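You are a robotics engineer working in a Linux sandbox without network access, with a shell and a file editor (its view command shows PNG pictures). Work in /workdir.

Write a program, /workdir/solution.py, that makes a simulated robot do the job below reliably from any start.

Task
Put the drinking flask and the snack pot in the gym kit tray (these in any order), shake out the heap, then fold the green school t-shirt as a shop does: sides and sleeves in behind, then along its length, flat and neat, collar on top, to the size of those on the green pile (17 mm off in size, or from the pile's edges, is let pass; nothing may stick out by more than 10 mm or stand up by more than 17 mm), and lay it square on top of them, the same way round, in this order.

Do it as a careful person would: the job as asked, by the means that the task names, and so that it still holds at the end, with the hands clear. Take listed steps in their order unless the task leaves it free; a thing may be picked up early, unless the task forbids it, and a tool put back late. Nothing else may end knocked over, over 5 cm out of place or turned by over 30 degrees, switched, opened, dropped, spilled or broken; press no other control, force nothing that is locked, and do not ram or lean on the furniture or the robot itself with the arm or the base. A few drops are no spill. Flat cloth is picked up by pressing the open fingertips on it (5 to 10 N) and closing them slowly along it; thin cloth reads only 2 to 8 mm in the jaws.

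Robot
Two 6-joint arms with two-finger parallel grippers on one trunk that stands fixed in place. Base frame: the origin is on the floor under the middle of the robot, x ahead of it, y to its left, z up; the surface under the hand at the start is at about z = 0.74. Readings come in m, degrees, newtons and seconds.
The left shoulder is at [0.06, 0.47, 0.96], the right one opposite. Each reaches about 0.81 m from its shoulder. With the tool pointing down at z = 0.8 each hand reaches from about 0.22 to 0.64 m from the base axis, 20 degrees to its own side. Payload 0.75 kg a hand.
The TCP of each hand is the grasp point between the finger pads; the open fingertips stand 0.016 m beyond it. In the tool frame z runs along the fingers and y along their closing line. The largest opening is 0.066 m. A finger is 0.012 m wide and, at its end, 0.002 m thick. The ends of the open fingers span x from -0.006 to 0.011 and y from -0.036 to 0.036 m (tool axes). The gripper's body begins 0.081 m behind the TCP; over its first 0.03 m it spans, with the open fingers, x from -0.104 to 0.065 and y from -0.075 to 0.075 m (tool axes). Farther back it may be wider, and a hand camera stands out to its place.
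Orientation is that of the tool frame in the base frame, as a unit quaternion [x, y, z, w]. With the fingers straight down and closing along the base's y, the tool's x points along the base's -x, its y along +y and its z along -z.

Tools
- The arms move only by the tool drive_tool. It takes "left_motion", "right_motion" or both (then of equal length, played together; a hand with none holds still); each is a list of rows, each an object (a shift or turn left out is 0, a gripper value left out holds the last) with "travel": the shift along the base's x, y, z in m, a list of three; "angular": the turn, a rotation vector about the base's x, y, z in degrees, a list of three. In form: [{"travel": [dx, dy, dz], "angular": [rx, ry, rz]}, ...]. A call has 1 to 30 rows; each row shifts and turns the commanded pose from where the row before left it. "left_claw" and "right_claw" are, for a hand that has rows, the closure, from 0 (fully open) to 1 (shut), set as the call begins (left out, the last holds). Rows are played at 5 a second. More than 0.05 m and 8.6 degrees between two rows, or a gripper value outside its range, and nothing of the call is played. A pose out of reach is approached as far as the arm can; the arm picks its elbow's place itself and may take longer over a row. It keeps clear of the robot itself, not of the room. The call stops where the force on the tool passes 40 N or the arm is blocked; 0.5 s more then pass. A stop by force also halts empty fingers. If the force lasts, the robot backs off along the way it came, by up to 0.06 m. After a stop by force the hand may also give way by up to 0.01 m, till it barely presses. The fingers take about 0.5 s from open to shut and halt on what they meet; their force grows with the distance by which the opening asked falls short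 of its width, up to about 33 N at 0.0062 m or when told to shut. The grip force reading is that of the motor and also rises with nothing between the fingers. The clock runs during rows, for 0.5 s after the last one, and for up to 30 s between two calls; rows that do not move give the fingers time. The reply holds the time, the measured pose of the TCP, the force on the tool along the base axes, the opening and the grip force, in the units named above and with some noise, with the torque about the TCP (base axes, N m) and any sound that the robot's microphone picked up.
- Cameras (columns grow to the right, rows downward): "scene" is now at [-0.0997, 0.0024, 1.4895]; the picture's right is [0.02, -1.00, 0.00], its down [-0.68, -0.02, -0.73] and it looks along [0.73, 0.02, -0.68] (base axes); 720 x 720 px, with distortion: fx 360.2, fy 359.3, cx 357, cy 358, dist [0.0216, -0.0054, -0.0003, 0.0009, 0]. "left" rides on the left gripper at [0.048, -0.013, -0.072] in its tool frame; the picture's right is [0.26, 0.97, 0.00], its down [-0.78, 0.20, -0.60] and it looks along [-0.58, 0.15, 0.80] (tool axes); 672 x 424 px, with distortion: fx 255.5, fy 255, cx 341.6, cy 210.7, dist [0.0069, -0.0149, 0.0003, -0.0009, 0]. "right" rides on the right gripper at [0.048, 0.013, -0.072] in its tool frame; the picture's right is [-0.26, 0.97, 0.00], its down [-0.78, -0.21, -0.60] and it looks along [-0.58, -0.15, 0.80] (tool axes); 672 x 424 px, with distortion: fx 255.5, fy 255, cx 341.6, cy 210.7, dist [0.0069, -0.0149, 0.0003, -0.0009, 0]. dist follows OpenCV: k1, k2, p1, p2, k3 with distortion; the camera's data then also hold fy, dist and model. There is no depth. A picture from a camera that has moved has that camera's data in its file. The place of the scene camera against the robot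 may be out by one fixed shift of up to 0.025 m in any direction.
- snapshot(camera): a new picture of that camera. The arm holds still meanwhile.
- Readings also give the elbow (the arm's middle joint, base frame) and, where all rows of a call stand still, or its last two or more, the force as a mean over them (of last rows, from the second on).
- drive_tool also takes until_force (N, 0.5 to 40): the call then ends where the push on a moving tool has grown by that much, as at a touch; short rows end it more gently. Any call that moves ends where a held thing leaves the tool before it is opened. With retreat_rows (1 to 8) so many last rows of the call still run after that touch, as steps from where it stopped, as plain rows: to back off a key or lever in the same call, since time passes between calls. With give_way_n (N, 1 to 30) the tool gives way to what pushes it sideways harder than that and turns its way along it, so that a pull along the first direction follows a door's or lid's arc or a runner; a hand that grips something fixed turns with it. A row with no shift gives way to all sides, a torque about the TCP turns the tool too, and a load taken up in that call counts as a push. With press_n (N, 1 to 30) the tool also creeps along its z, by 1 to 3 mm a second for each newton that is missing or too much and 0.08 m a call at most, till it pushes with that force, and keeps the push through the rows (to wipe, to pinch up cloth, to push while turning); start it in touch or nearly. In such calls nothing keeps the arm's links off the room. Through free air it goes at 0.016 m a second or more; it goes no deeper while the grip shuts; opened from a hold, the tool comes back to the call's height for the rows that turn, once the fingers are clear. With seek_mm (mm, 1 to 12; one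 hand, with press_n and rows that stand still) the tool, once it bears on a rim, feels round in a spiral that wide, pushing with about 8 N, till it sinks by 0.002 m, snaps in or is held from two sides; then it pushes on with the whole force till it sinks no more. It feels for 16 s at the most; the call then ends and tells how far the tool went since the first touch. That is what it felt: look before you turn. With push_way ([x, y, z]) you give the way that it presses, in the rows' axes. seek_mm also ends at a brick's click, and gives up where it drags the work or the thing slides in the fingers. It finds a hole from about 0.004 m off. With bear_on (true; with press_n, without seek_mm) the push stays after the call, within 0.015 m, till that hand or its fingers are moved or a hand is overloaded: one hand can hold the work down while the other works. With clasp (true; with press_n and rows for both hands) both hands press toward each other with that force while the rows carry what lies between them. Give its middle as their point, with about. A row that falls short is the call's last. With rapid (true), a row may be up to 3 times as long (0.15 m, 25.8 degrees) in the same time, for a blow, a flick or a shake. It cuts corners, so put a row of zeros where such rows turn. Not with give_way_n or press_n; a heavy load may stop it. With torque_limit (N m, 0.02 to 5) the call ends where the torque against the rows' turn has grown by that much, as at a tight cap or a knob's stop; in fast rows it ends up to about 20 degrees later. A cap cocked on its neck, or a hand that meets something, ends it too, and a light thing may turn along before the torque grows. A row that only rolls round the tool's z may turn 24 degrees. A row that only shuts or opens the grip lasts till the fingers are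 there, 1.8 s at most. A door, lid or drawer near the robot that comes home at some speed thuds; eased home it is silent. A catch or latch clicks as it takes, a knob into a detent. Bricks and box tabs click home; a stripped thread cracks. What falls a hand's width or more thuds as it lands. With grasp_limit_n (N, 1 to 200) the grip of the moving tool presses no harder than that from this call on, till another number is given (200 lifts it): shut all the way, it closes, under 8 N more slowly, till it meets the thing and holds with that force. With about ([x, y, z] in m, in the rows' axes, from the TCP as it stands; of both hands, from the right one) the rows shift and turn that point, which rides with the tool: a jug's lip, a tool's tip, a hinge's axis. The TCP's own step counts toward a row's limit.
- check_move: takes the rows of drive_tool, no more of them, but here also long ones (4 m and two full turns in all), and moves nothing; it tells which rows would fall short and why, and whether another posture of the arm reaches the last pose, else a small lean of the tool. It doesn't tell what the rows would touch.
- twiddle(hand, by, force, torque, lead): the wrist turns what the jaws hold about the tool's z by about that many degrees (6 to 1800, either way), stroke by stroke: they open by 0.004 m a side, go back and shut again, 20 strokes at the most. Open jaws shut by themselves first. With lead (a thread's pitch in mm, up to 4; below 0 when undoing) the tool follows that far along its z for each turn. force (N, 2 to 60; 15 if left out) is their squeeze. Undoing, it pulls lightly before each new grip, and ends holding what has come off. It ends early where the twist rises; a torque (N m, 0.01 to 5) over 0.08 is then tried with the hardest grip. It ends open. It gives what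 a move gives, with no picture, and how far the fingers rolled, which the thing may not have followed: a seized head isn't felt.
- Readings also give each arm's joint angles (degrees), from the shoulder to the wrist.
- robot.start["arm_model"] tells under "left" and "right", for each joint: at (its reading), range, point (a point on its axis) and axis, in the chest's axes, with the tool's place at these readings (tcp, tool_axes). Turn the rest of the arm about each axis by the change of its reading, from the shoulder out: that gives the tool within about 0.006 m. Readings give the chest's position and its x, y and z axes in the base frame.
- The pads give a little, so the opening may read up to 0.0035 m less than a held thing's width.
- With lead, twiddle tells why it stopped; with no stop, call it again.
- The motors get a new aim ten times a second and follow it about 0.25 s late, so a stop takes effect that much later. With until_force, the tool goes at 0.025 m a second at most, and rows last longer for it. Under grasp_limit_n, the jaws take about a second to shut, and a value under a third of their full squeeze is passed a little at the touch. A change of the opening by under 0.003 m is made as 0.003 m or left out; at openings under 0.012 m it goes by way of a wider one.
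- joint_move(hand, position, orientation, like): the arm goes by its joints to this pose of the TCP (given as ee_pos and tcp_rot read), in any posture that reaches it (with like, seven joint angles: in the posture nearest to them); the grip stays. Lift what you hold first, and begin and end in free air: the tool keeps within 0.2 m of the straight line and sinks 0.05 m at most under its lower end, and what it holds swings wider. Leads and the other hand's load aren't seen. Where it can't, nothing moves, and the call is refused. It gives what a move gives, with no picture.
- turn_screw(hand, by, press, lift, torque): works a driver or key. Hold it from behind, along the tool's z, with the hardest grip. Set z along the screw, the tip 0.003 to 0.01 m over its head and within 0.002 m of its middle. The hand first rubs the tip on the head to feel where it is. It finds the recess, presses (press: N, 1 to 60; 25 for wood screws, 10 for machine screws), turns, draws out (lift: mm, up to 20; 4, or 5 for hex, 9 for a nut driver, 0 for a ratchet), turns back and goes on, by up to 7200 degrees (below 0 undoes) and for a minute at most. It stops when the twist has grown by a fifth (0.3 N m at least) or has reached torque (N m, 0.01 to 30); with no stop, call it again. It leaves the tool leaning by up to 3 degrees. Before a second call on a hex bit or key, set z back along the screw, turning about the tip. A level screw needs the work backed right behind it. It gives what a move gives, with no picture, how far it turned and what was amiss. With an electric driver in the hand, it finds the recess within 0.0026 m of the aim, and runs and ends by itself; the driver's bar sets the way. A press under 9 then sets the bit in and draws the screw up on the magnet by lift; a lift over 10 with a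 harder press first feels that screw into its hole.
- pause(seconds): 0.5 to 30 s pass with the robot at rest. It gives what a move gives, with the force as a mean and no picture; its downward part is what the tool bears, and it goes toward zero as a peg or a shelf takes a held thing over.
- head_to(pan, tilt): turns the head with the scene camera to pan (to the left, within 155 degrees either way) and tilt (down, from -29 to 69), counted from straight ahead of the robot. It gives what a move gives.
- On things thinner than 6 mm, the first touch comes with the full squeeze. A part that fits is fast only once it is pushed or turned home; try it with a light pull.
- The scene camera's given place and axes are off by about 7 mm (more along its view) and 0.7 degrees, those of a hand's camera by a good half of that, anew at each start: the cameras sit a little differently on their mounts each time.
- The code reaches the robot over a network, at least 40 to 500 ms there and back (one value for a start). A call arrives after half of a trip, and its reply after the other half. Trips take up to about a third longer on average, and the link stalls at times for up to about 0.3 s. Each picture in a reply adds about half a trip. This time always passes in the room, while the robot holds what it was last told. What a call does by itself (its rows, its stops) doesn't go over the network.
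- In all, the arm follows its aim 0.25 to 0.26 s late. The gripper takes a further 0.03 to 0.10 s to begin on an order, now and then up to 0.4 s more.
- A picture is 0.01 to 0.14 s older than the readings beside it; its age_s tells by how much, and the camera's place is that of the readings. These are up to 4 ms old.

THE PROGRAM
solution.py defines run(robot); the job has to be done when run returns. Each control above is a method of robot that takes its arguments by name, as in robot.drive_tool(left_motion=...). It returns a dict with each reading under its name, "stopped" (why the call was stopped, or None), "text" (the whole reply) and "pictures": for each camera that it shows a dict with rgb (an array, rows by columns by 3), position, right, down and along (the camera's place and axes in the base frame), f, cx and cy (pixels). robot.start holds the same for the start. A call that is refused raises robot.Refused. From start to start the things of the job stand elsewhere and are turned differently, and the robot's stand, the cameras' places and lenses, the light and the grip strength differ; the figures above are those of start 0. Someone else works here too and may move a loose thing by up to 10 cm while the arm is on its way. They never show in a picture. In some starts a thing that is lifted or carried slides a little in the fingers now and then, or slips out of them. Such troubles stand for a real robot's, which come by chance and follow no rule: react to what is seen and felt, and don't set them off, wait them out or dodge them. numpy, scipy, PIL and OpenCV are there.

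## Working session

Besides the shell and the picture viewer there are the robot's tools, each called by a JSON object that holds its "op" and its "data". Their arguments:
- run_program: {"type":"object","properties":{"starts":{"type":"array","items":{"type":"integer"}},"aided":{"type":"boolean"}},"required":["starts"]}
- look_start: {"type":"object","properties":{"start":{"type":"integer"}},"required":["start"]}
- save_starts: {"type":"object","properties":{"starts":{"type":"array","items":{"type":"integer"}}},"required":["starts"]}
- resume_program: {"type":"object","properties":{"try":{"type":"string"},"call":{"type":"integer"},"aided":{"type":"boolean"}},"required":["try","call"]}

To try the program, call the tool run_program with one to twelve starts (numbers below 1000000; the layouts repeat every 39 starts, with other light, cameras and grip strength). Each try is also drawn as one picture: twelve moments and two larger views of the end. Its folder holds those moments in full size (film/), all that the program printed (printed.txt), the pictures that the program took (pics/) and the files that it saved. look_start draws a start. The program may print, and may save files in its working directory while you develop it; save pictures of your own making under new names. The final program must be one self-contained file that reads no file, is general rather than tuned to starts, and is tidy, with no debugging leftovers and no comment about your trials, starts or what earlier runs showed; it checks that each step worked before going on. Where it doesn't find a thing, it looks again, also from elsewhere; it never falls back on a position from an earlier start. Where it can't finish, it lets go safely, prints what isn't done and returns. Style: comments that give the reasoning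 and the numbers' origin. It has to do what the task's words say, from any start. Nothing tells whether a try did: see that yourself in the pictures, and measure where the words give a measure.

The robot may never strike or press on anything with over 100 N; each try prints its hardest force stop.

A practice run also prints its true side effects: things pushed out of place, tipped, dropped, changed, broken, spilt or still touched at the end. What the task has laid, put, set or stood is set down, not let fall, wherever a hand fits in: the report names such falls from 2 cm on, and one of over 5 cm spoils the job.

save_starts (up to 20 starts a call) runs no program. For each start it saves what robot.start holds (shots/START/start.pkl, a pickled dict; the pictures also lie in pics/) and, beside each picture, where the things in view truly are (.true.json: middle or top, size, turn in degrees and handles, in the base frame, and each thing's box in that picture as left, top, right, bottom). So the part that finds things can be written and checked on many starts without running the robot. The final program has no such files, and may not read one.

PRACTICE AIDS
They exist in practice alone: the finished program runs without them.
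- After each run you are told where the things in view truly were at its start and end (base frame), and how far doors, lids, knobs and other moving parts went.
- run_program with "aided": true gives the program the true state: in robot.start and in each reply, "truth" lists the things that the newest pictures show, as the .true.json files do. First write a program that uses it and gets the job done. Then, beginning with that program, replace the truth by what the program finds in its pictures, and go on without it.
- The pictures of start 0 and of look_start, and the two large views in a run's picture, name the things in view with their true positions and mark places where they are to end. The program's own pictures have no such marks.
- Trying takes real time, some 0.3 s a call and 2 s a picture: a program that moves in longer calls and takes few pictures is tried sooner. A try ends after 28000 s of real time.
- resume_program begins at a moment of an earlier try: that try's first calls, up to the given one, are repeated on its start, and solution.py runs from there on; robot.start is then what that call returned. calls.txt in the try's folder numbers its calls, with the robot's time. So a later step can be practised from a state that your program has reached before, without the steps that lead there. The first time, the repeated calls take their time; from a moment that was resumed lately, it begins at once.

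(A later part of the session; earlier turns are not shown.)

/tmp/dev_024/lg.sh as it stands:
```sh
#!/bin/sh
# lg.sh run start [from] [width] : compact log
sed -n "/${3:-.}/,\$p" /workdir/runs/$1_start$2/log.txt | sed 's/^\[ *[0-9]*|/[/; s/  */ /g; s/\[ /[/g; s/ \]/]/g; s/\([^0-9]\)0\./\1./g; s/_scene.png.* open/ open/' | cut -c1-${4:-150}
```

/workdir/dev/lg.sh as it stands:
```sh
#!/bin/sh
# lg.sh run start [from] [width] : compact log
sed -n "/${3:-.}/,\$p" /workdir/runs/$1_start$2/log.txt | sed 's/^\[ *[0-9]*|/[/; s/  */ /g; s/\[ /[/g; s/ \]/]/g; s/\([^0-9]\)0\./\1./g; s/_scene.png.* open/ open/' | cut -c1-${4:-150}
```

{"op": "run_program", "data": {"starts": [43,46], "aided": true}}

```text
start 43: the program ran to its end; ended at 182 s after 100 calls; force stops 0; side effects: none; picture: runs/028_start43/film.png
truly, at the start (base frame, m): drinking flask middle [0.646, -0.21, 0.797], turned -85.0 degrees; gym tray top [0.614, -0.34, 0.75], turned -85.0 degrees; snack pot middle [0.558, -0.217, 0.762], turned -85.0 degrees; green school t-shirt middle [0.463, 0.159, 0.772], its own corners (two of the hem, then the upper outer ends) [[0.384, 0.155, 0.741], [0.456, 0.163, 0.741], [0.512, 0.061, 0.741], [0.408, 0.236, 0.741]], the middle of its top edge [0.547, 0.137, 0.745], 20% lying open; folded green t-shirt middle [0.373, -0.312, 0.777], turned -84.0 degrees; folded green t-shirt middle [0.385, -0.304, 0.756], turned -87.0 degrees; pile board middle [0.473, -0.299, 0.743], turned -85.0 degrees; gym kit tray middle [0.614, -0.34, 0.761], turned -85.0 degrees
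truly, at the end (base frame, m): drinking flask middle [0.643, -0.31, 0.801], turned -85.0 degrees; gym tray top [0.614, -0.34, 0.75], turned -85.0 degrees; snack pot middle [0.596, -0.352, 0.766], turned -84.0 degrees; green school t-shirt middle [0.501, 0.136, 0.747], its own corners (two of the hem, then the upper outer ends) [[0.411, 0.175, 0.748], [0.569, 0.398, 0.749], [0.287, 0.195, 0.744], [0.555, -0.081, 0.754]], the middle of its top edge [0.424, -0.023, 0.742], 64% lying open; folded green t-shirt middle [0.373, -0.312, 0.777], turned -84.0 degrees; folded green t-shirt middle [0.385, -0.304, 0.756], turned -87.0 degrees; pile board middle [0.473, -0.299, 0.743], turned -85.0 degrees; gym kit tray middle [0.614, -0.34, 0.761], turned -85.0 degrees
Starting again: the shirt does not fall open.
Starting again: the shirt does not fall open.
ERR Trouble('the shirt would not fold')

start 46: the program ran to its end; ended at 222 s after 140 calls; force stops 1, the hardest at 40 N; side effects: none; picture: runs/028_start46/film.png
truly, at the start (base frame, m): drinking flask middle [0.66, -0.222, 0.797], turned -91.0 degrees; gym tray top [0.615, -0.348, 0.75], turned -91.0 degrees; snack pot middle [0.572, -0.22, 0.762], turned -91.0 degrees; green school t-shirt middle [0.46, 0.163, 0.774], its own corners (two of the hem, then the upper outer ends) [[0.467, 0.207, 0.741], [0.487, 0.157, 0.742], [0.469, 0.047, 0.741], [0.402, 0.203, 0.741]], the middle of its top edge [0.459, 0.133, 0.796], 18% lying open; folded green t-shirt middle [0.378, -0.295, 0.777], turned -90.0 degrees; folded green t-shirt middle [0.388, -0.293, 0.756], turned -93.0 degrees; pile board middle [0.478, -0.293, 0.743], turned -91.0 degrees; gym kit tray middle [0.615, -0.348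, 0.761], turned -91.0 degrees
truly, at the end (base frame, m): drinking flask middle [0.649, -0.321, 0.801], turned -91.0 degrees; gym tray top [0.614, -0.348, 0.75], turned -91.0 degrees; snack pot middle [0.596, -0.353, 0.766], turned -88.0 degrees; green school t-shirt middle [0.352, -0.289, 0.8], its own corners (two of the hem, then the upper outer ends) [[0.427, -0.205, 0.798], [0.438, -0.396, 0.797], [0.356, -0.277, 0.797], [0.344, -0.293, 0.792]], the middle of its top edge [0.461, -0.288, 0.789], 31% lying open; folded green t-shirt middle [0.378, -0.296, 0.777], turned -90.0 degrees; folded green t-shirt middle [0.388, -0.293, 0.756], turned -93.0 degrees; pile board middle [0.478, -0.293, 0.743], turned -91.0 degrees; gym kit tray middle [0.614, -0.348, 0.761], turned -91.0 degrees
done
```

```bash
cd /workdir; dev/lg.sh 028 46 ONE 190 | grep -v "^ pic.*\(left\|right\)"
```

```text
ONE [.354 .174]
[54.2] pinch L [.373 .178 .778] e=[4 -1 8] l=1 F=[2 -1 4] w=40.1
[55.4] pinch L [.367 .181 .747] e=[1 1 7] l=1 F=[2 -1 4] w=40.1
[57.0] press L [.369 .18 .741] e=[3 0 2] l=1 F=[-3 1 16] w=40.5
[58.7] grip L [.371 .18 .741] e=[5 0 5] l=2 F=[-4 5 15] w=4.1
[62.1] hang L [.36 .011 1.293] e=[6 -3 -7] l=66 F=[-6 8 -10] w=3.7
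[64.4] hang L [.359 .014 1.3] e=[5 0 0] l=66 F=[-6 9 -11] w=3.7
[69.6] draw_out L [.649 .433 .757] e=[-1 3 -8] l=11 F=[-16 0 3] w=3.7
 pic 055 open .33 top .789
strip [[.482, .088], [.708, .445]] [.384 .06]
[71.0] grip L [.649 .432 .756] e=[-1 2 -8] l=11 F=[7 0 1] w=29.6
ONE [.482 .088]
[75.2] pinch L [.489 .1 .77] e=[-2 -1 0] l=2 F=[1 0 4] w=39.4
[76.1] pinch L [.491 .102 .749] e=[-1 -1 1] l=2 F=[-1 0 4] w=39.4
[77.7] press L [.492 .101 .745] e=[0 -1 -3] l=2 F=[-2 1 12] w=39.8
[79.5] grip L [.492 .101 .744] e=[0 -2 5] l=2 F=[-6 5 12] w=4.1
[82.7] hang L [.359 .009 1.273] e=[5 -5 -27] l=65 F=[2 -1 -4] w=3.1
[84.9] hang L [.355 .011 1.291] e=[1 -3 -9] l=67 F=[-6 9 -11] w=3.1
[90.1] draw_out L [.646 .432 .758] e=[-4 2 -7] l=11 F=[-15 1 2] w=3.1
 pic 067 open .43 top .776
strip [[.355, .066], [.319, .123]] [.468 .45]
[94.1] pinch R [.362 .075 .775] e=[-3 -4 5] l=12 F=[1 2 4] w=40.1
[95.3] pinch R [.363 .077 .742] e=[-4 -6 -1] l=12 F=[-11 -18 8] w=40.1
[96.8] press R [.364 .078 .742] e=[-4 -4 -2] l=12 F=[-11 -20 12] w=39.8
[98.6] grip R [.353 .086 .742] e=[-15 4 6] l=12 F=[-8 -10 10] w=3.4
[101.6] hang L [.427 .319 1.188] e=[7 -4 -12] l=52 F=[1 0 -6] w=3.1 R [.426 -.133 1.192] e=[6 7 -8] l=52 F=[1 1 -6] w=3.4
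[103.8] hang L [.422 .32 1.197] e=[2 -3 -3] l=53 F=[-5 2 -7] w=3.1 R [.416 -.144 1.195] e=[-4 -4 -5] l=53 F=[-5 -6 -7] w=3.4
[107.0] spread L [.6 .296 .746] e=[-5 -3 -6] l=7 F=[-14 3 4] w=3.1 R [.599 -.142 .751] e=[-6 -2 -1] l=15 F=[-15 -9 2] w=3.4
 pic 078 open .67 top .772
found .0039 [7.03000e-01 -2.50000e-02 1.47612e+02] [[.259, -.215], [.025, .155]]
clear 18
NEXT left shoulder [.306 .066]
[108.5] grip L [.601 .296 .745] e=[-4 -2 -6] l=6 F=[-9 3 4] w=30.3
[111.7] pinch L [.321 .056 .77] e=[2 -1 0] l=1 F=[1 -2 3] w=40.1
[112.7] pinch L [.32 .059 .747] e=[3 2 -1] l=1 F=[2 -2 4] w=40.1
[114.2] press L [.321 .058 .742] e=[4 0 -6] l=1 F=[-2 4 14] w=40.5
[116.0] grip L [.324 .058 .741] e=[7 1 6] l=2 F=[-1 4 13] w=3.7
[119.1] hang L [.424 .253 1.186] e=[4 -4 -14] l=50 F=[0 -1 -4] w=3.1 R [.423 -.095 1.186] e=[3 0 -14] l=51 F=[3 3 -4] w=3.4
[120.5] hang L [.418 .254 1.192] e=[-2 -3 -8] l=51 F=[-3 3 -8] w=3.1 R [.419 -.096 1.199] e=[-1 -1 -1] l=53 F=[-6 -6 -7] w=3.4
 pic 088 open .15 top 1.204
print cells 0
[123.8] spread L [.282 .253 .753] e=[2 1 1] l=2 F=[2 -1 3] w=3.1 R [.282 -.089 .759] e=[2 1 7] l=2 F=[1 1 4] w=3.4
[125.1] grip L [.28 .254 .751] e=[0 2 0] l=2 F=[0 0 2] w=16.0 R [.281 -.092 .756] e=[1 -2 5] l=1 F=[2 3 4] w=16.3
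[128.2] wipe_off L [.33 .359 .89] e=[0 -1 0] l=17 F=[7 -2 0] w=16.0 R [.329 -.32 .892] e=[-1 0 2] l=17 F=[7 5 -1] w=16.3
 pic 093 open .9 top .766
FLAT False -1 [.438, -.105, 93.928] astray .01 crease [.155 .154 .153 .15 .148 .148 .147] print 1269
[131.5] pinch R [.532 -.094 .771] e=[-5 -8 1] l=12 F=[-14 -9 2] w=40.5 L [.512 .287 .769] e=[1 2 -1] l=2 F=[-2 1 4] w=39.8
[132.7] pinch R [.538 -.083 .749] e=[-3 -5 2] l=13 F=[0 -1 3] w=40.5 L [.512 .284 .748] e=[2 1 -1] l=2 F=[0 0 4] w=39.8
[134.3] press R [.541 -.081 .745] e=[0 -2 -2] l=14 F=[-3 -2 10] w=40.5 L [.513 .283 .742] e=[3 0 -6] l=2 F=[-4 2 13] w=40.1
[136.1] grip R [.542 -.079 .745] e=[1 0 6] l=14 F=[4 2 10] w=4.8 L [.513 .282 .742] e=[3 -1 6] l=2 F=[-10 4 15] w=4.8
[138.9] hang L [.427 .274 1.186] e=[7 -5 -14] l=50 F=[2 -1 -3] w=4.1 R [.422 -.089 1.182] e=[2 6 -18] l=50 F=[3 3 -2] w=4.1
[140.3] hang L [.429 .274 1.19] e=[9 -4 -10] l=51 F=[-6 2 -7] w=4.1 R [.417 -.094 1.186] e=[-3 1 -14] l=51 F=[-1 -2 -6] w=4.1
[143.6] spread L [.286 .273 .752] e=[6 0 0] l=2 F=[1 -1 4] w=4.1 R [.278 -.091 .751] e=[-2 -1 -1] l=2 F=[2 3 2] w=4.1
[144.8] grip L [.285 .273 .752] e=[5 0 1] l=1 F=[0 0 1] w=16.0 R [.278 -.092 .751] e=[-2 -2 0] l=2 F=[0 -1 4] w=16.0
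[147.8] wipe_off L [.331 .359 .887] e=[1 -1 -3] l=17 F=[7 -2 0] w=16.0 R [.329 -.321 .886] e=[-1 -1 -4] l=17 F=[7 4 -1] w=16.0
 pic 105 open .77 top .76
FLAT True -1 [.37, -.109, 90.533] astray .03 crease [.111 .109 .1 .098 .097 .097 .096] print 0
SIDE2 [-.01 -.154]
SIDE2 [.315 -.247]
[151.0] pinch R [.51 -.109 .768] e=[-3 -3 -2] l=1 F=[1 1 4] w=40.1 L [.601 .207 .77] e=[1 3 0] l=9 F=[3 -2 3] w=40.1
[151.9] pinch R [.511 -.108 .746] e=[-5 -4 -5] l=2 F=[-14 -11 3] w=40.1 L [.599 .202 .747] e=[0 1 -1] l=9 F=[2 0 3] w=40.1
[153.5] press R [.513 -.106 .741] e=[-3 -2 -10] l=1 F=[-12 -9 10] w=40.5 L [.601 .201 .743] e=[2 0 -5] l=9 F=[-9 4 11] w=40.5
[155.3] grip R [.514 -.103 .741] e=[-1 1 6] l=1 F=[1 1 12] w=3.4 L [.601 .198 .743] e=[3 -3 6] l=9 F=[-16 7 11] w=3.7
[158.9] second_side R [.434 -.111 .744] e=[-1 -7 -8] l=2 F=[11 9 0] w=3.4 L [.364 .195 .752] e=[1 0 0] l=9 F=[2 -2 4] w=3.7
 pic 112 open .54 top .772
[160.2] grip L [.362 .195 .75] e=[0 0 -1] l=9 F=[-2 2 3] w=15.6 R [.432 -.11 .744] e=[-3 -6 -7] l=1 F=[10 9 0] w=16.3
[163.1] wipe_off L [.329 .4 .954] e=[-1 0 -6] l=2 F=[2 0 -6] w=15.6 R [.328 -.422 .961] e=[-2 -2 1] l=1 F=[9 2 0] w=16.3
 pic 115 open .54 top .766
STRIP [.372 -.12 88.462] .426 [.197 .198 .196 .197 .194 .194 .193]
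[166.2] slide_strip L [.382 .207 .784] e=[2 2 4] l=9 F=[0 -1 3] w=.0 R [.373 -.028 .782] e=[-1 -3 2] l=10 F=[1 1 3] w=.0
[167.4] slide_strip L [.381 .205 .751] e=[2 2 1] l=9 F=[1 -1 4] w=.0 R [.373 -.028 .753] e=[-3 -6 0] l=10 F=[-3 -5 4] w=.0
[168.8] press L [.381 .204 .746] e=[2 2 -4] l=9 F=[1 0 5] w=.0 R [.372 -.028 .744] e=[-3 -6 -8] l=10 F=[-3 -6 5] w=.0
[173.6] slide_strip L [.316 -.007 .744] e=[5 6 0] l=11 F=[-5 11 6] w=.0 R [.538 .007 .747] e=[-1 -6 5] l=25 F=[0 0 5] w=.0
[176.6] slide_strip L [.442 .239 .88] e=[2 -1 -10] l=15 F=[10 -5 -3] w=40.1 R [.435 -.241 .887] e=[-5 -1 -3] l=14 F=[10 6 -1] w=40.1
 pic 122 open .54 top .764
STRIP [.622 . 178.847] .407 [.184 .192 .194 .19 .188 .188 .186]
[179.2] pinch L [.607 .073 .767] e=[-1 1 -3] l=30 F=[3 -1 4] w=40.1 R [.602 -.072 .772] e=[-3 -1 2] l=28 F=[1 1 4] w=40.1
[180.4] pinch L [.607 .072 .748] e=[-2 1 -3] l=30 F=[-16 10 6] w=40.1 R [.601 -.072 .751] e=[-6 -2 5] l=28 F=[-10 -7 6] w=40.1
[182.0] press L [.609 .071 .748] e=[0 0 -4] l=30 F=[-11 7 9] w=40.1 R [.603 -.071 .751] e=[-4 0 5] l=29 F=[-11 -8 9] w=40.1
[183.8] grip L [.608 .068 .747] e=[0 -3 5] l=31 F=[-5 3 8] w=3.4 R [.604 -.069 .751] e=[-3 2 6] l=29 F=[-4 -3 7] w=3.4
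[186.4] fold_length L [.499 .071 .862] e=[2 -1 -17] l=32 F=[13 -9 -4] w=3.4 R [.493 -.065 .864] e=[-2 1 -15] l=32 F=[13 9 -4] w=3.1
 pic 129 open .36 top .881
[189.1] fold_length L [.336 .077 .768] e=[3 2 6] l=25 F=[3 -3 4] w=3.1 R [.329 -.065 .766] e=[0 -3 4] l=25 F=[-1 -2 4] w=3.1
 pic 131 open .3 top .792
[190.5] grip L [.334 .078 .765] e=[2 3 4] l=25 F=[0 1 4] w=16.3 R [.328 -.066 .763] e=[-2 -3 2] l=25 F=[2 0 2] w=16.0
[193.5] wipe_off L [.341 .191 .867] e=[1 1 -3] l=13 F=[8 -8 -3] w=16.3 R [.334 -.191 .865] e=[-6 -1 -5] l=14 F=[8 7 -2] w=16.0
 pic 134 open .3 top .795
PACKET [.223 .014 -1.503] .249 [.201 .203 .202 .196 .192 .184 .187]
[196.1] pinch L [.297 .087 .782] e=[2 1 4] l=10 F=[1 -1 4] w=59.8 R [.288 -.06 .782] e=[-3 -2 4] l=11 F=[1 1 4] w=59.5
[197.3] pinch L [.295 .086 .757] e=[3 2 5] l=10 F=[1 -2 4] w=59.8 R [.288 -.06 .755] e=[-5 -3 2] l=11 F=[0 0 3] w=59.5
[198.9] press L [.295 .086 .745] e=[3 2 -6] l=10 F=[0 2 17] w=60.2 R [.288 -.06 .746] e=[-5 -2 -7] l=11 F=[-3 -6 15] w=60.5
[199.8] grip L [.296 .089 .743] e=[0 0 0] l=10 F=[0 -3 0] w=4.8 R [.291 -.065 .743] e=[0 0 0] l=11 F=[3 5 1] w=5.8 stopped in row 2 (right hand): the force on the tool passed its limit at 40
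 pic 141 open .3 top .794
[203.7] lay_on_pile L [.366 .089 .999] e=[0 1 -14] l=48 F=[1 -2 -7] w=4.4 R [.359 -.065 1.] e=[-2 1 -12] l=48 F=[1 4 -6] w=5.4
 pic 143 open .1 top 1.039
 locate pile [.37 -.285 -.048] q=.62 err [-8. 11.]
EASE .0 [58] pile [.37 -.285 -.049] half .077
[206.9] lay_on_pile L [.256 -.206 1.004] e=[0 2 -8] l=53 F=[-5 16 -3] w=4.4 R [.258 -.361 1.019] e=[2 1 6] l=55 F=[6 0 0] w=5.4
 pic 145 open .11 top 1.06
[209.8] lay_on_pile L [.379 -.205 .894] e=[1 3 -6] l=56 F=[-9 18 2] w=4.4 R [.374 -.362 .904] e=[-3 1 4] l=58 F=[-7 1 2] w=5.1
 pic 147 open .21 top .945
[212.1] lay_on_pile L [.424 -.202 .813] e=[0 6 -9] l=56 F=[-11 19 5] w=4.4 R [.418 -.362 .825] e=[-5 0 3] l=58 F=[-6 0 3] w=5.1
 pic 149 open .29 top .845
[213.6] grip L [.426 -.203 .813] e=[2 6 -7] l=56 F=[-11 20 4] w=28.6
[215.4] lay_on_pile L [.401 -.158 .87] e=[1 6 -22] l=52 F=[11 -17 -4] w=28.6
 pic 154 open .29 top .845
[216.3] lay_on_pile R [.419 -.362 .825] e=[-4 0 3] l=58 F=[-5 1 3] w=5.1
[217.5] grip R [.42 -.362 .824] e=[-3 0 4] l=58 F=[-5 0 3] w=27.9
[219.2] lay_on_pile R [.422 -.412 .886] e=[-2 1 -6] l=58 F=[0 1 -6] w=27.9
 pic 158 open .31 top .825
[221.9] lay_on_pile L [.381 -.017 .846] e=[1 3 -14] l=33 F=[10 -10 -6] w=66.0 R [.333 -.551 .964] e=[3 -1 4] l=1 F=[9 -3 0] w=66.0
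 pic 160 open .31 top .825
```

View /workdir/runs/028_start46/film.png

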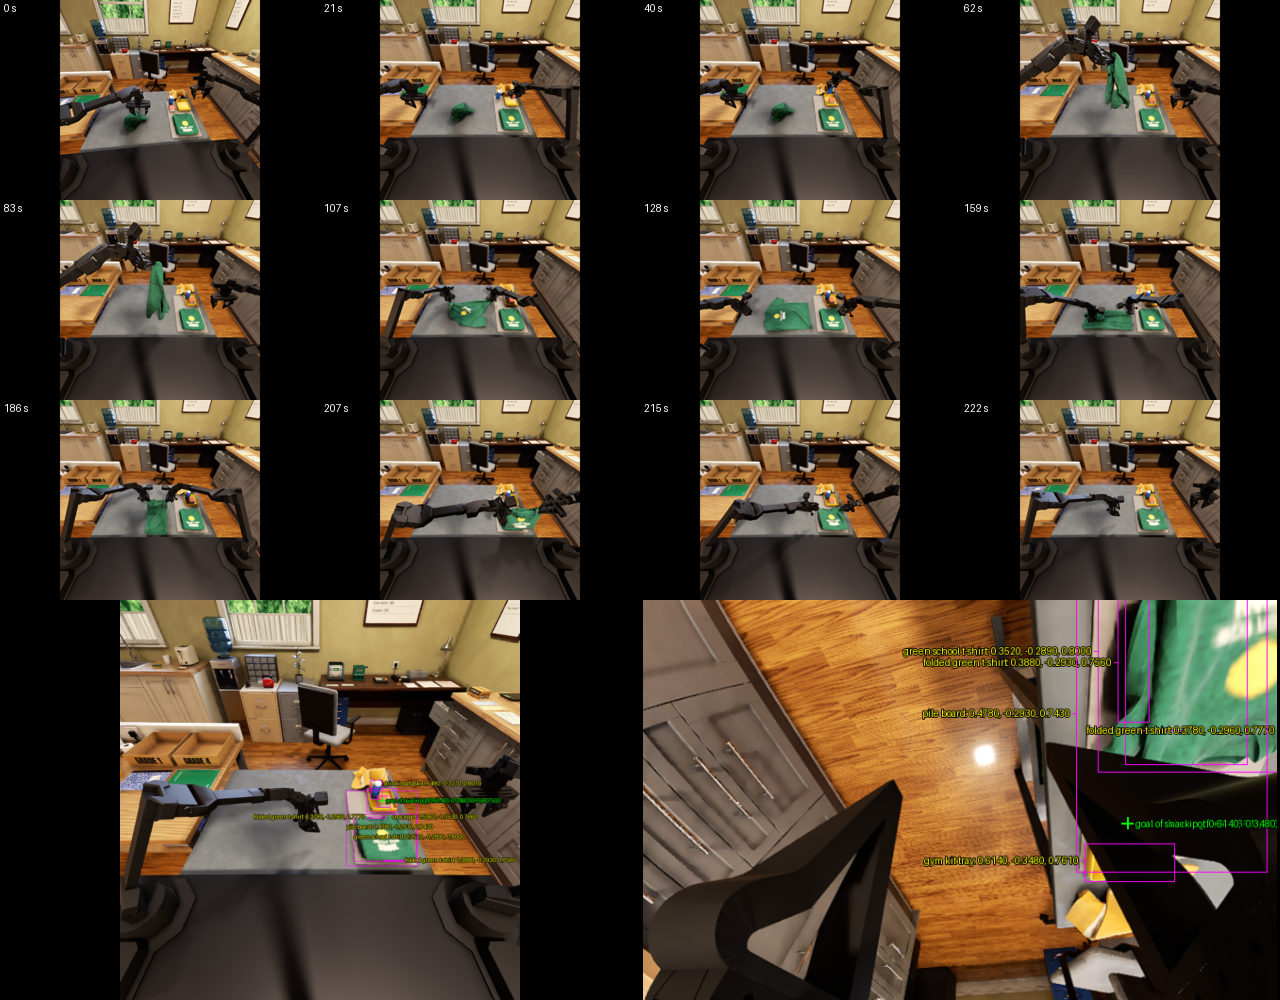

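```bash
cd /workdir; ls runs/028_start46/pics | grep -v json | tail -30; cat /tmp/t/all.py; cat /tmp/t/tv.py; grep "pic 1[2-6]" runs/028_start46/log.txt | cut -c1-250
```

```text
028_right.png
034_scene.png
042_scene.png
043_scene.png
044_scene.png
055_scene.png
067_scene.png
078_scene.png
088_scene.png
093_scene.png
105_scene.png
112_scene.png
115_scene.png
122_scene.png
129_scene.png
131_scene.png
134_scene.png
139_left.png
140_right.png
141_scene.png
143_scene.png
145_scene.png
147_scene.png
149_scene.png
150_left.png
151_right.png
154_scene.png
158_scene.png
160_scene.png
161_left.png
"""all.py RUN START [from_no] [to_no] [cols]: every picture of a run, scene ones cropped"""
import sys,re,os; sys.path.insert(0,'/workdir/dev')
from off import *
d=rundir(sys.argv[1],sys.argv[2]); a=[int(x) for x in sys.argv[3:]]+[0,9999,4][len(sys.argv)-3:]
ims=[];L=[]
for f in re.findall(r'pic (\d+_\w+.png)',open(d+'/log.txt').read()):
    if not a[0]<=int(f[:3])<=a[1]: continue
    im=Image.open(d+'/pics/'+f)
    ims.append((im.crop((160,270,580,535)) if 'scene' in f else im).resize((400,252),Image.LANCZOS)); L.append(f[:5])
mont(ims,a[2],'/tmp/o.png',L)
"""tv.py RUN START n1,n2,.. [cols] [x0 x1 y0 y1 px h] : top views with truth marks"""
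import sys; sys.path.insert(0,'/workdir/dev')
from off import *
ns=load('motion','camera')
d=rundir(sys.argv[1],sys.argv[2]); fix=cal(d)[0]; P=pickle.load(open(d+'/pics.pkl','rb'))
S=[p for p in P if 'scene' in p['file']]
a=[float(x) for x in sys.argv[5:]] or [.19,.72,-.3,.34,.0012,.005]
ims=[];L=[]
for n in sys.argv[3].split(','):
    p=S[int(n)] if n[0]=='-' else [p for p in S if int(p['file'][:3])==int(n)][0]
    v=ns['View'](picture(f"{d}/pics/{p['file']}"),fix)
    im,dr,to=plan(ns,v,x=a[:2],y=a[2:4],px=a[4],h=a[5])
    for t in p['truth'] or []:
        if t['name']=='green school t-shirt':
            for k,c in enumerate(t['own_corners']+[t['neck']]):
                u,w=to(c); dr.ellipse((u-2,w-2,u+2,w+2),outline=(255,255,255)); dr.text((u+4,w),'HHSSN'[k]+'%d'%round((c[2]-.74)*1000),fill=(255,255,255))
            L.append('%s top %.3f open %.2f'%(p['file'][:3],t['top_z'],t['lies_open'])); break
    else: L.append(p['file'][:3])
    ims.append(im)
mont(ims,int(sys.argv[4]) if len(sys.argv)>4 else 2,'/tmp/p.png',L)
  pic 122_scene.png [[0.627, 0.03, 0.758], [0.615, -0.049, 0.756], [0.299, 0.048, 0.753], [0.299, -0.043, 0.758]] [0.21, 0.007, 0.742] open 0.54 top 0.764
  pic 129_scene.png [[0.51, 0.026, 0.876], [0.498, -0.052, 0.881], [0.331, 0.054, 0.753], [0.33, -0.037, 0.758]] [0.241, 0.014, 0.742] open 0.36 top 0.881
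  pic 131_scene.png [[0.306, 0.04, 0.781], [0.313, -0.053, 0.789], [0.329, 0.052, 0.75], [0.325, -0.038, 0.751]] [0.24, 0.014, 0.742] open 0.3 top 0.792
  pic 134_scene.png [[0.287, 0.05, 0.754], [0.28, -0.056, 0.759], [0.329, 0.053, 0.751], [0.325, -0.038, 0.753]] [0.239, 0.014, 0.742] open 0.3 top 0.795
  pic 139_left.png
  pic 140_right.png
  pic 141_scene.png [[0.292, 0.077, 0.744], [0.285, -0.071, 0.762], [0.324, 0.05, 0.75], [0.322, -0.037, 0.755]] [0.241, 0.01, 0.742] open 0.3 top 0.794
  pic 143_scene.png [[0.368, 0.079, 0.994], [0.356, -0.077, 1.014], [0.372, 0.021, 0.916], [0.384, 0.005, 0.908]] [0.319, 0.008, 0.994] open 0.1 top 1.039
  pic 145_scene.png [[0.255, -0.219, 1.009], [0.254, -0.372, 1.032], [0.262, -0.276, 0.929], [0.275, -0.292, 0.92]] [0.213, -0.293, 1.003] open 0.11 top 1.06
  pic 147_scene.png [[0.379, -0.217, 0.897], [0.373, -0.373, 0.918], [0.343, -0.277, 0.823], [0.339, -0.293, 0.809]] [0.351, -0.29, 0.917] open 0.21 top 0.945
  pic 149_scene.png [[0.423, -0.213, 0.814], [0.418, -0.373, 0.838], [0.357, -0.277, 0.797], [0.345, -0.293, 0.792]] [0.459, -0.284, 0.8] open 0.29 top 0.845
  pic 150_left.png
  pic 151_right.png
  pic 154_scene.png [[0.427, -0.205, 0.798], [0.418, -0.373, 0.838], [0.356, -0.277, 0.797], [0.344, -0.293, 0.792]] [0.46, -0.288, 0.789] open 0.29 top 0.845
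  pic 158_scene.png [[0.427, -0.205, 0.798], [0.438, -0.396, 0.797], [0.356, -0.277, 0.797], [0.344, -0.293, 0.792]] [0.461, -0.288, 0.789] open 0.31 top 0.825
  pic 160_scene.png [[0.427, -0.205, 0.798], [0.438, -0.396, 0.797], [0.356, -0.277, 0.797], [0.344, -0.293, 0.792]] [0.461, -0.288, 0.789] open 0.31 top 0.825
  pic 161_left.png
```

```bash
cd /workdir; dev/lg.sh 028 43 ONE 170 | grep -v "pinch\|press\|grip \|hang"; python3 /tmp/t/all.py 028 43 50 200 5
```

```text
ONE [.386 .252]
[73.2] draw_out L [.642 .431 .761] e=[-8 1 -4] l=11 F=[-12 1 2] w=2.6
 pic 058 open .41 top .784
strip [[.416, .031], [.674, .448]] [.459 .036]
ONE [.416 .031]
[94.4] draw_out L [.643 .43 .762] e=[-7 0 -3] l=11 F=[-13 2 2] w=2.6
 pic 070 open .32 top .792
strip [[.399, .059], [.665, .447]] [.444 .028]
[111.6] spread L [.597 .272 .748] e=[-8 -1 -4] l=7 F=[-10 3 3] w=2.6 R [.599 -.143 .75] e=[-6 -3 -2] l=15 F=[-14 -7 3] w=3.4
 pic 080 open .56 top .78
found .0042 [.444 .23 -53.035] [[.059, .147], [.391, -.1]]
clear -30
TROUBLE the shirt does not fall open
[113.6] lay_aside L [.547 .334 .772] e=[-3 0 2] l=8 F=[1 0 4] w=2.6 R [.546 -.079 .772] e=[-4 1 2] l=15 F=[1 1 3] w=3.4
[117.9] park L [.331 .398 .958] e=[1 -2 -2] l=1 F=[8 -2 -1] w=65.5 R [.331 -.418 .96] e=[1 2 0] l=0 F=[8 1 0] w=66.0
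 pic 085 open .61 top .787
 locate pile [.367 -.308 5.418] q=.58 err [-6. 4.]
 pic 086 open .61 top .787
ONE [.424 -.094]
[137.4] draw_out L [.643 .43 .761] e=[-7 0 -4] l=11 F=[-12 1 3] w=2.4
 pic 096 open .47 top .778
strip [[.346, .094], [.436, .041], [.681, .433]] [.449 .441 .038]
ONE [.346 .094]
[158.3] draw_out L [.645 .431 .76] e=[-5 1 -5] l=11 F=[-13 1 2] w=2.9
 pic 107 open .38 top .789
strip [[.384, .031], [.665, .447]] [.477 .026]
[175.3] spread L [.599 .308 .747] e=[-6 0 -5] l=6 F=[-12 3 2] w=2.9 R [.599 -.142 .749] e=[-6 -2 -3] l=15 F=[-14 -9 3] w=2.6
 pic 116 open .63 top .773
found .0038 [.685 .247 227.502] [[.014, -.105], [.345, .199]]
clear -3
TROUBLE the shirt does not fall open
[177.2] lay_aside L [.549 .37 .771] e=[-1 0 1] l=6 F=[0 -1 3] w=2.9 R [.546 -.079 .772] e=[-4 1 2] l=15 F=[1 1 3] w=2.6
[181.5] park L [.331 .4 .958] e=[1 0 -2] l=1 F=[7 -1 0] w=65.8 R [.332 -.418 .962] e=[2 2 2] l=0 F=[7 1 0] w=65.8
Traceback (most recent call last):
 File "solution.py", line 1353, in run
 try: f(robot)
 ~^^^^^^^
 File "solution.py", line 1380, in run
 stow(b); fold_shirt(b,2); print('done')
 ~~~~~~~~~~^^^^^
 File "solution.py", line 1308, in fold_shirt
 raise Trouble("the shirt would not fold")
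<run_path>.Trouble: the shirt would not fold
```

View /tmp/o.png

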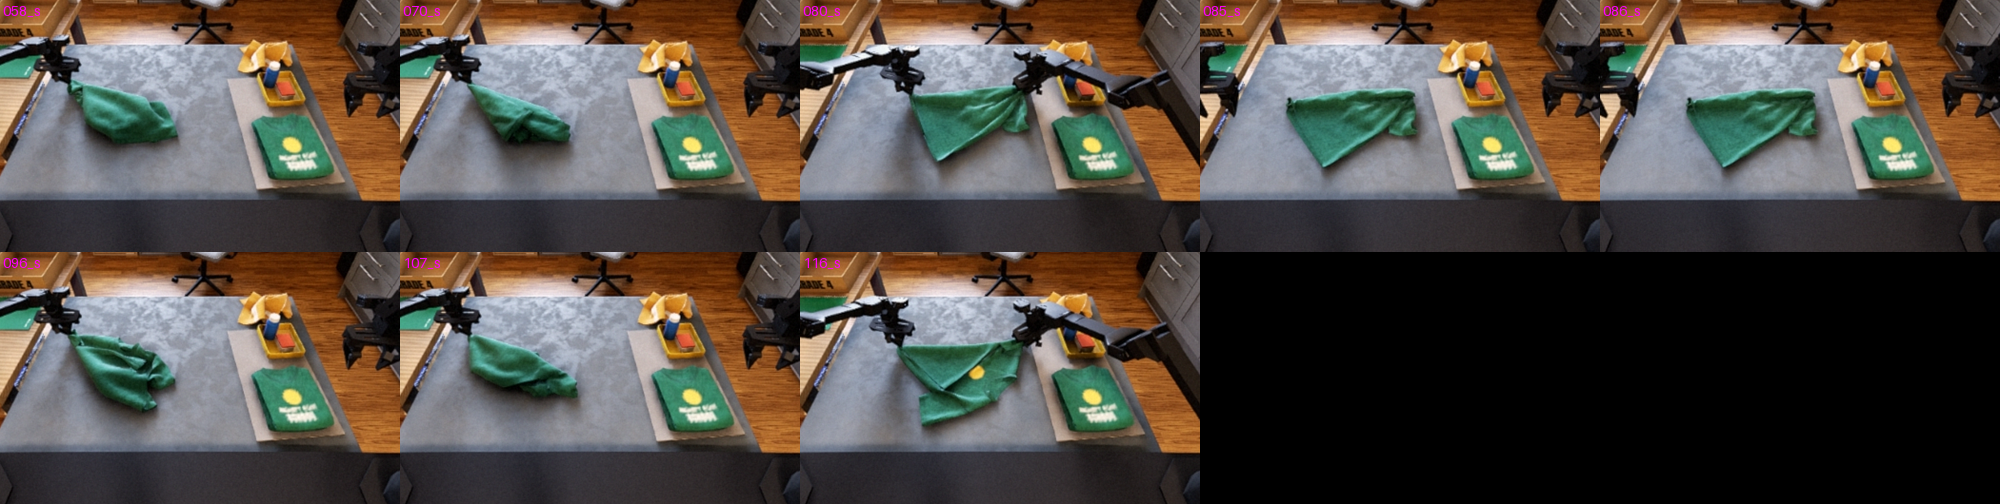

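```bash
cd /workdir; python3 /tmp/t/tv.py 028 43 58,70,80,96,107,116 3 .19 .74 -.26 .5 .0016 .005
```

```text
(no output)
```

View /tmp/p.png

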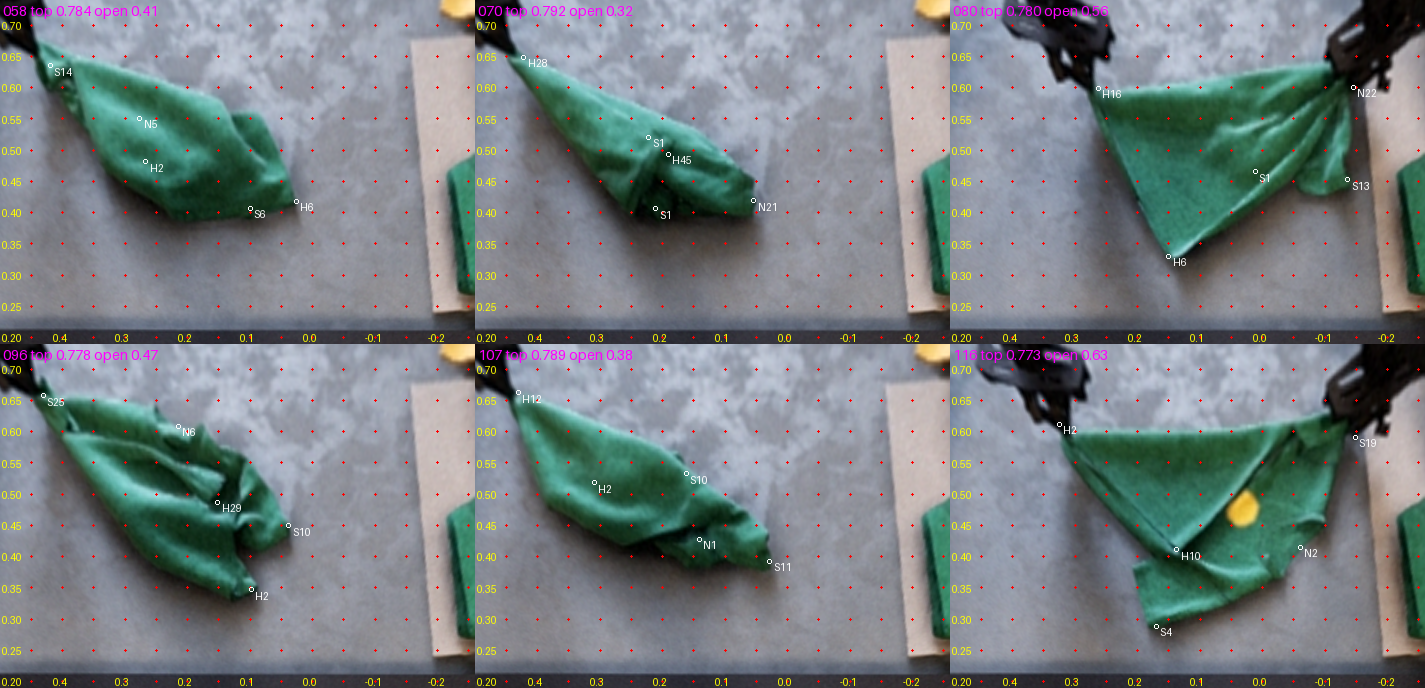

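```bash
cd /workdir; python3 /tmp/t/tv.py 028 46 105,115,122,131,134,141 3 .19 .68 -.2 .36 .0011 .008; python3 /tmp/t/all.py 028 46 112 170 4
```

```text
(no output)
```

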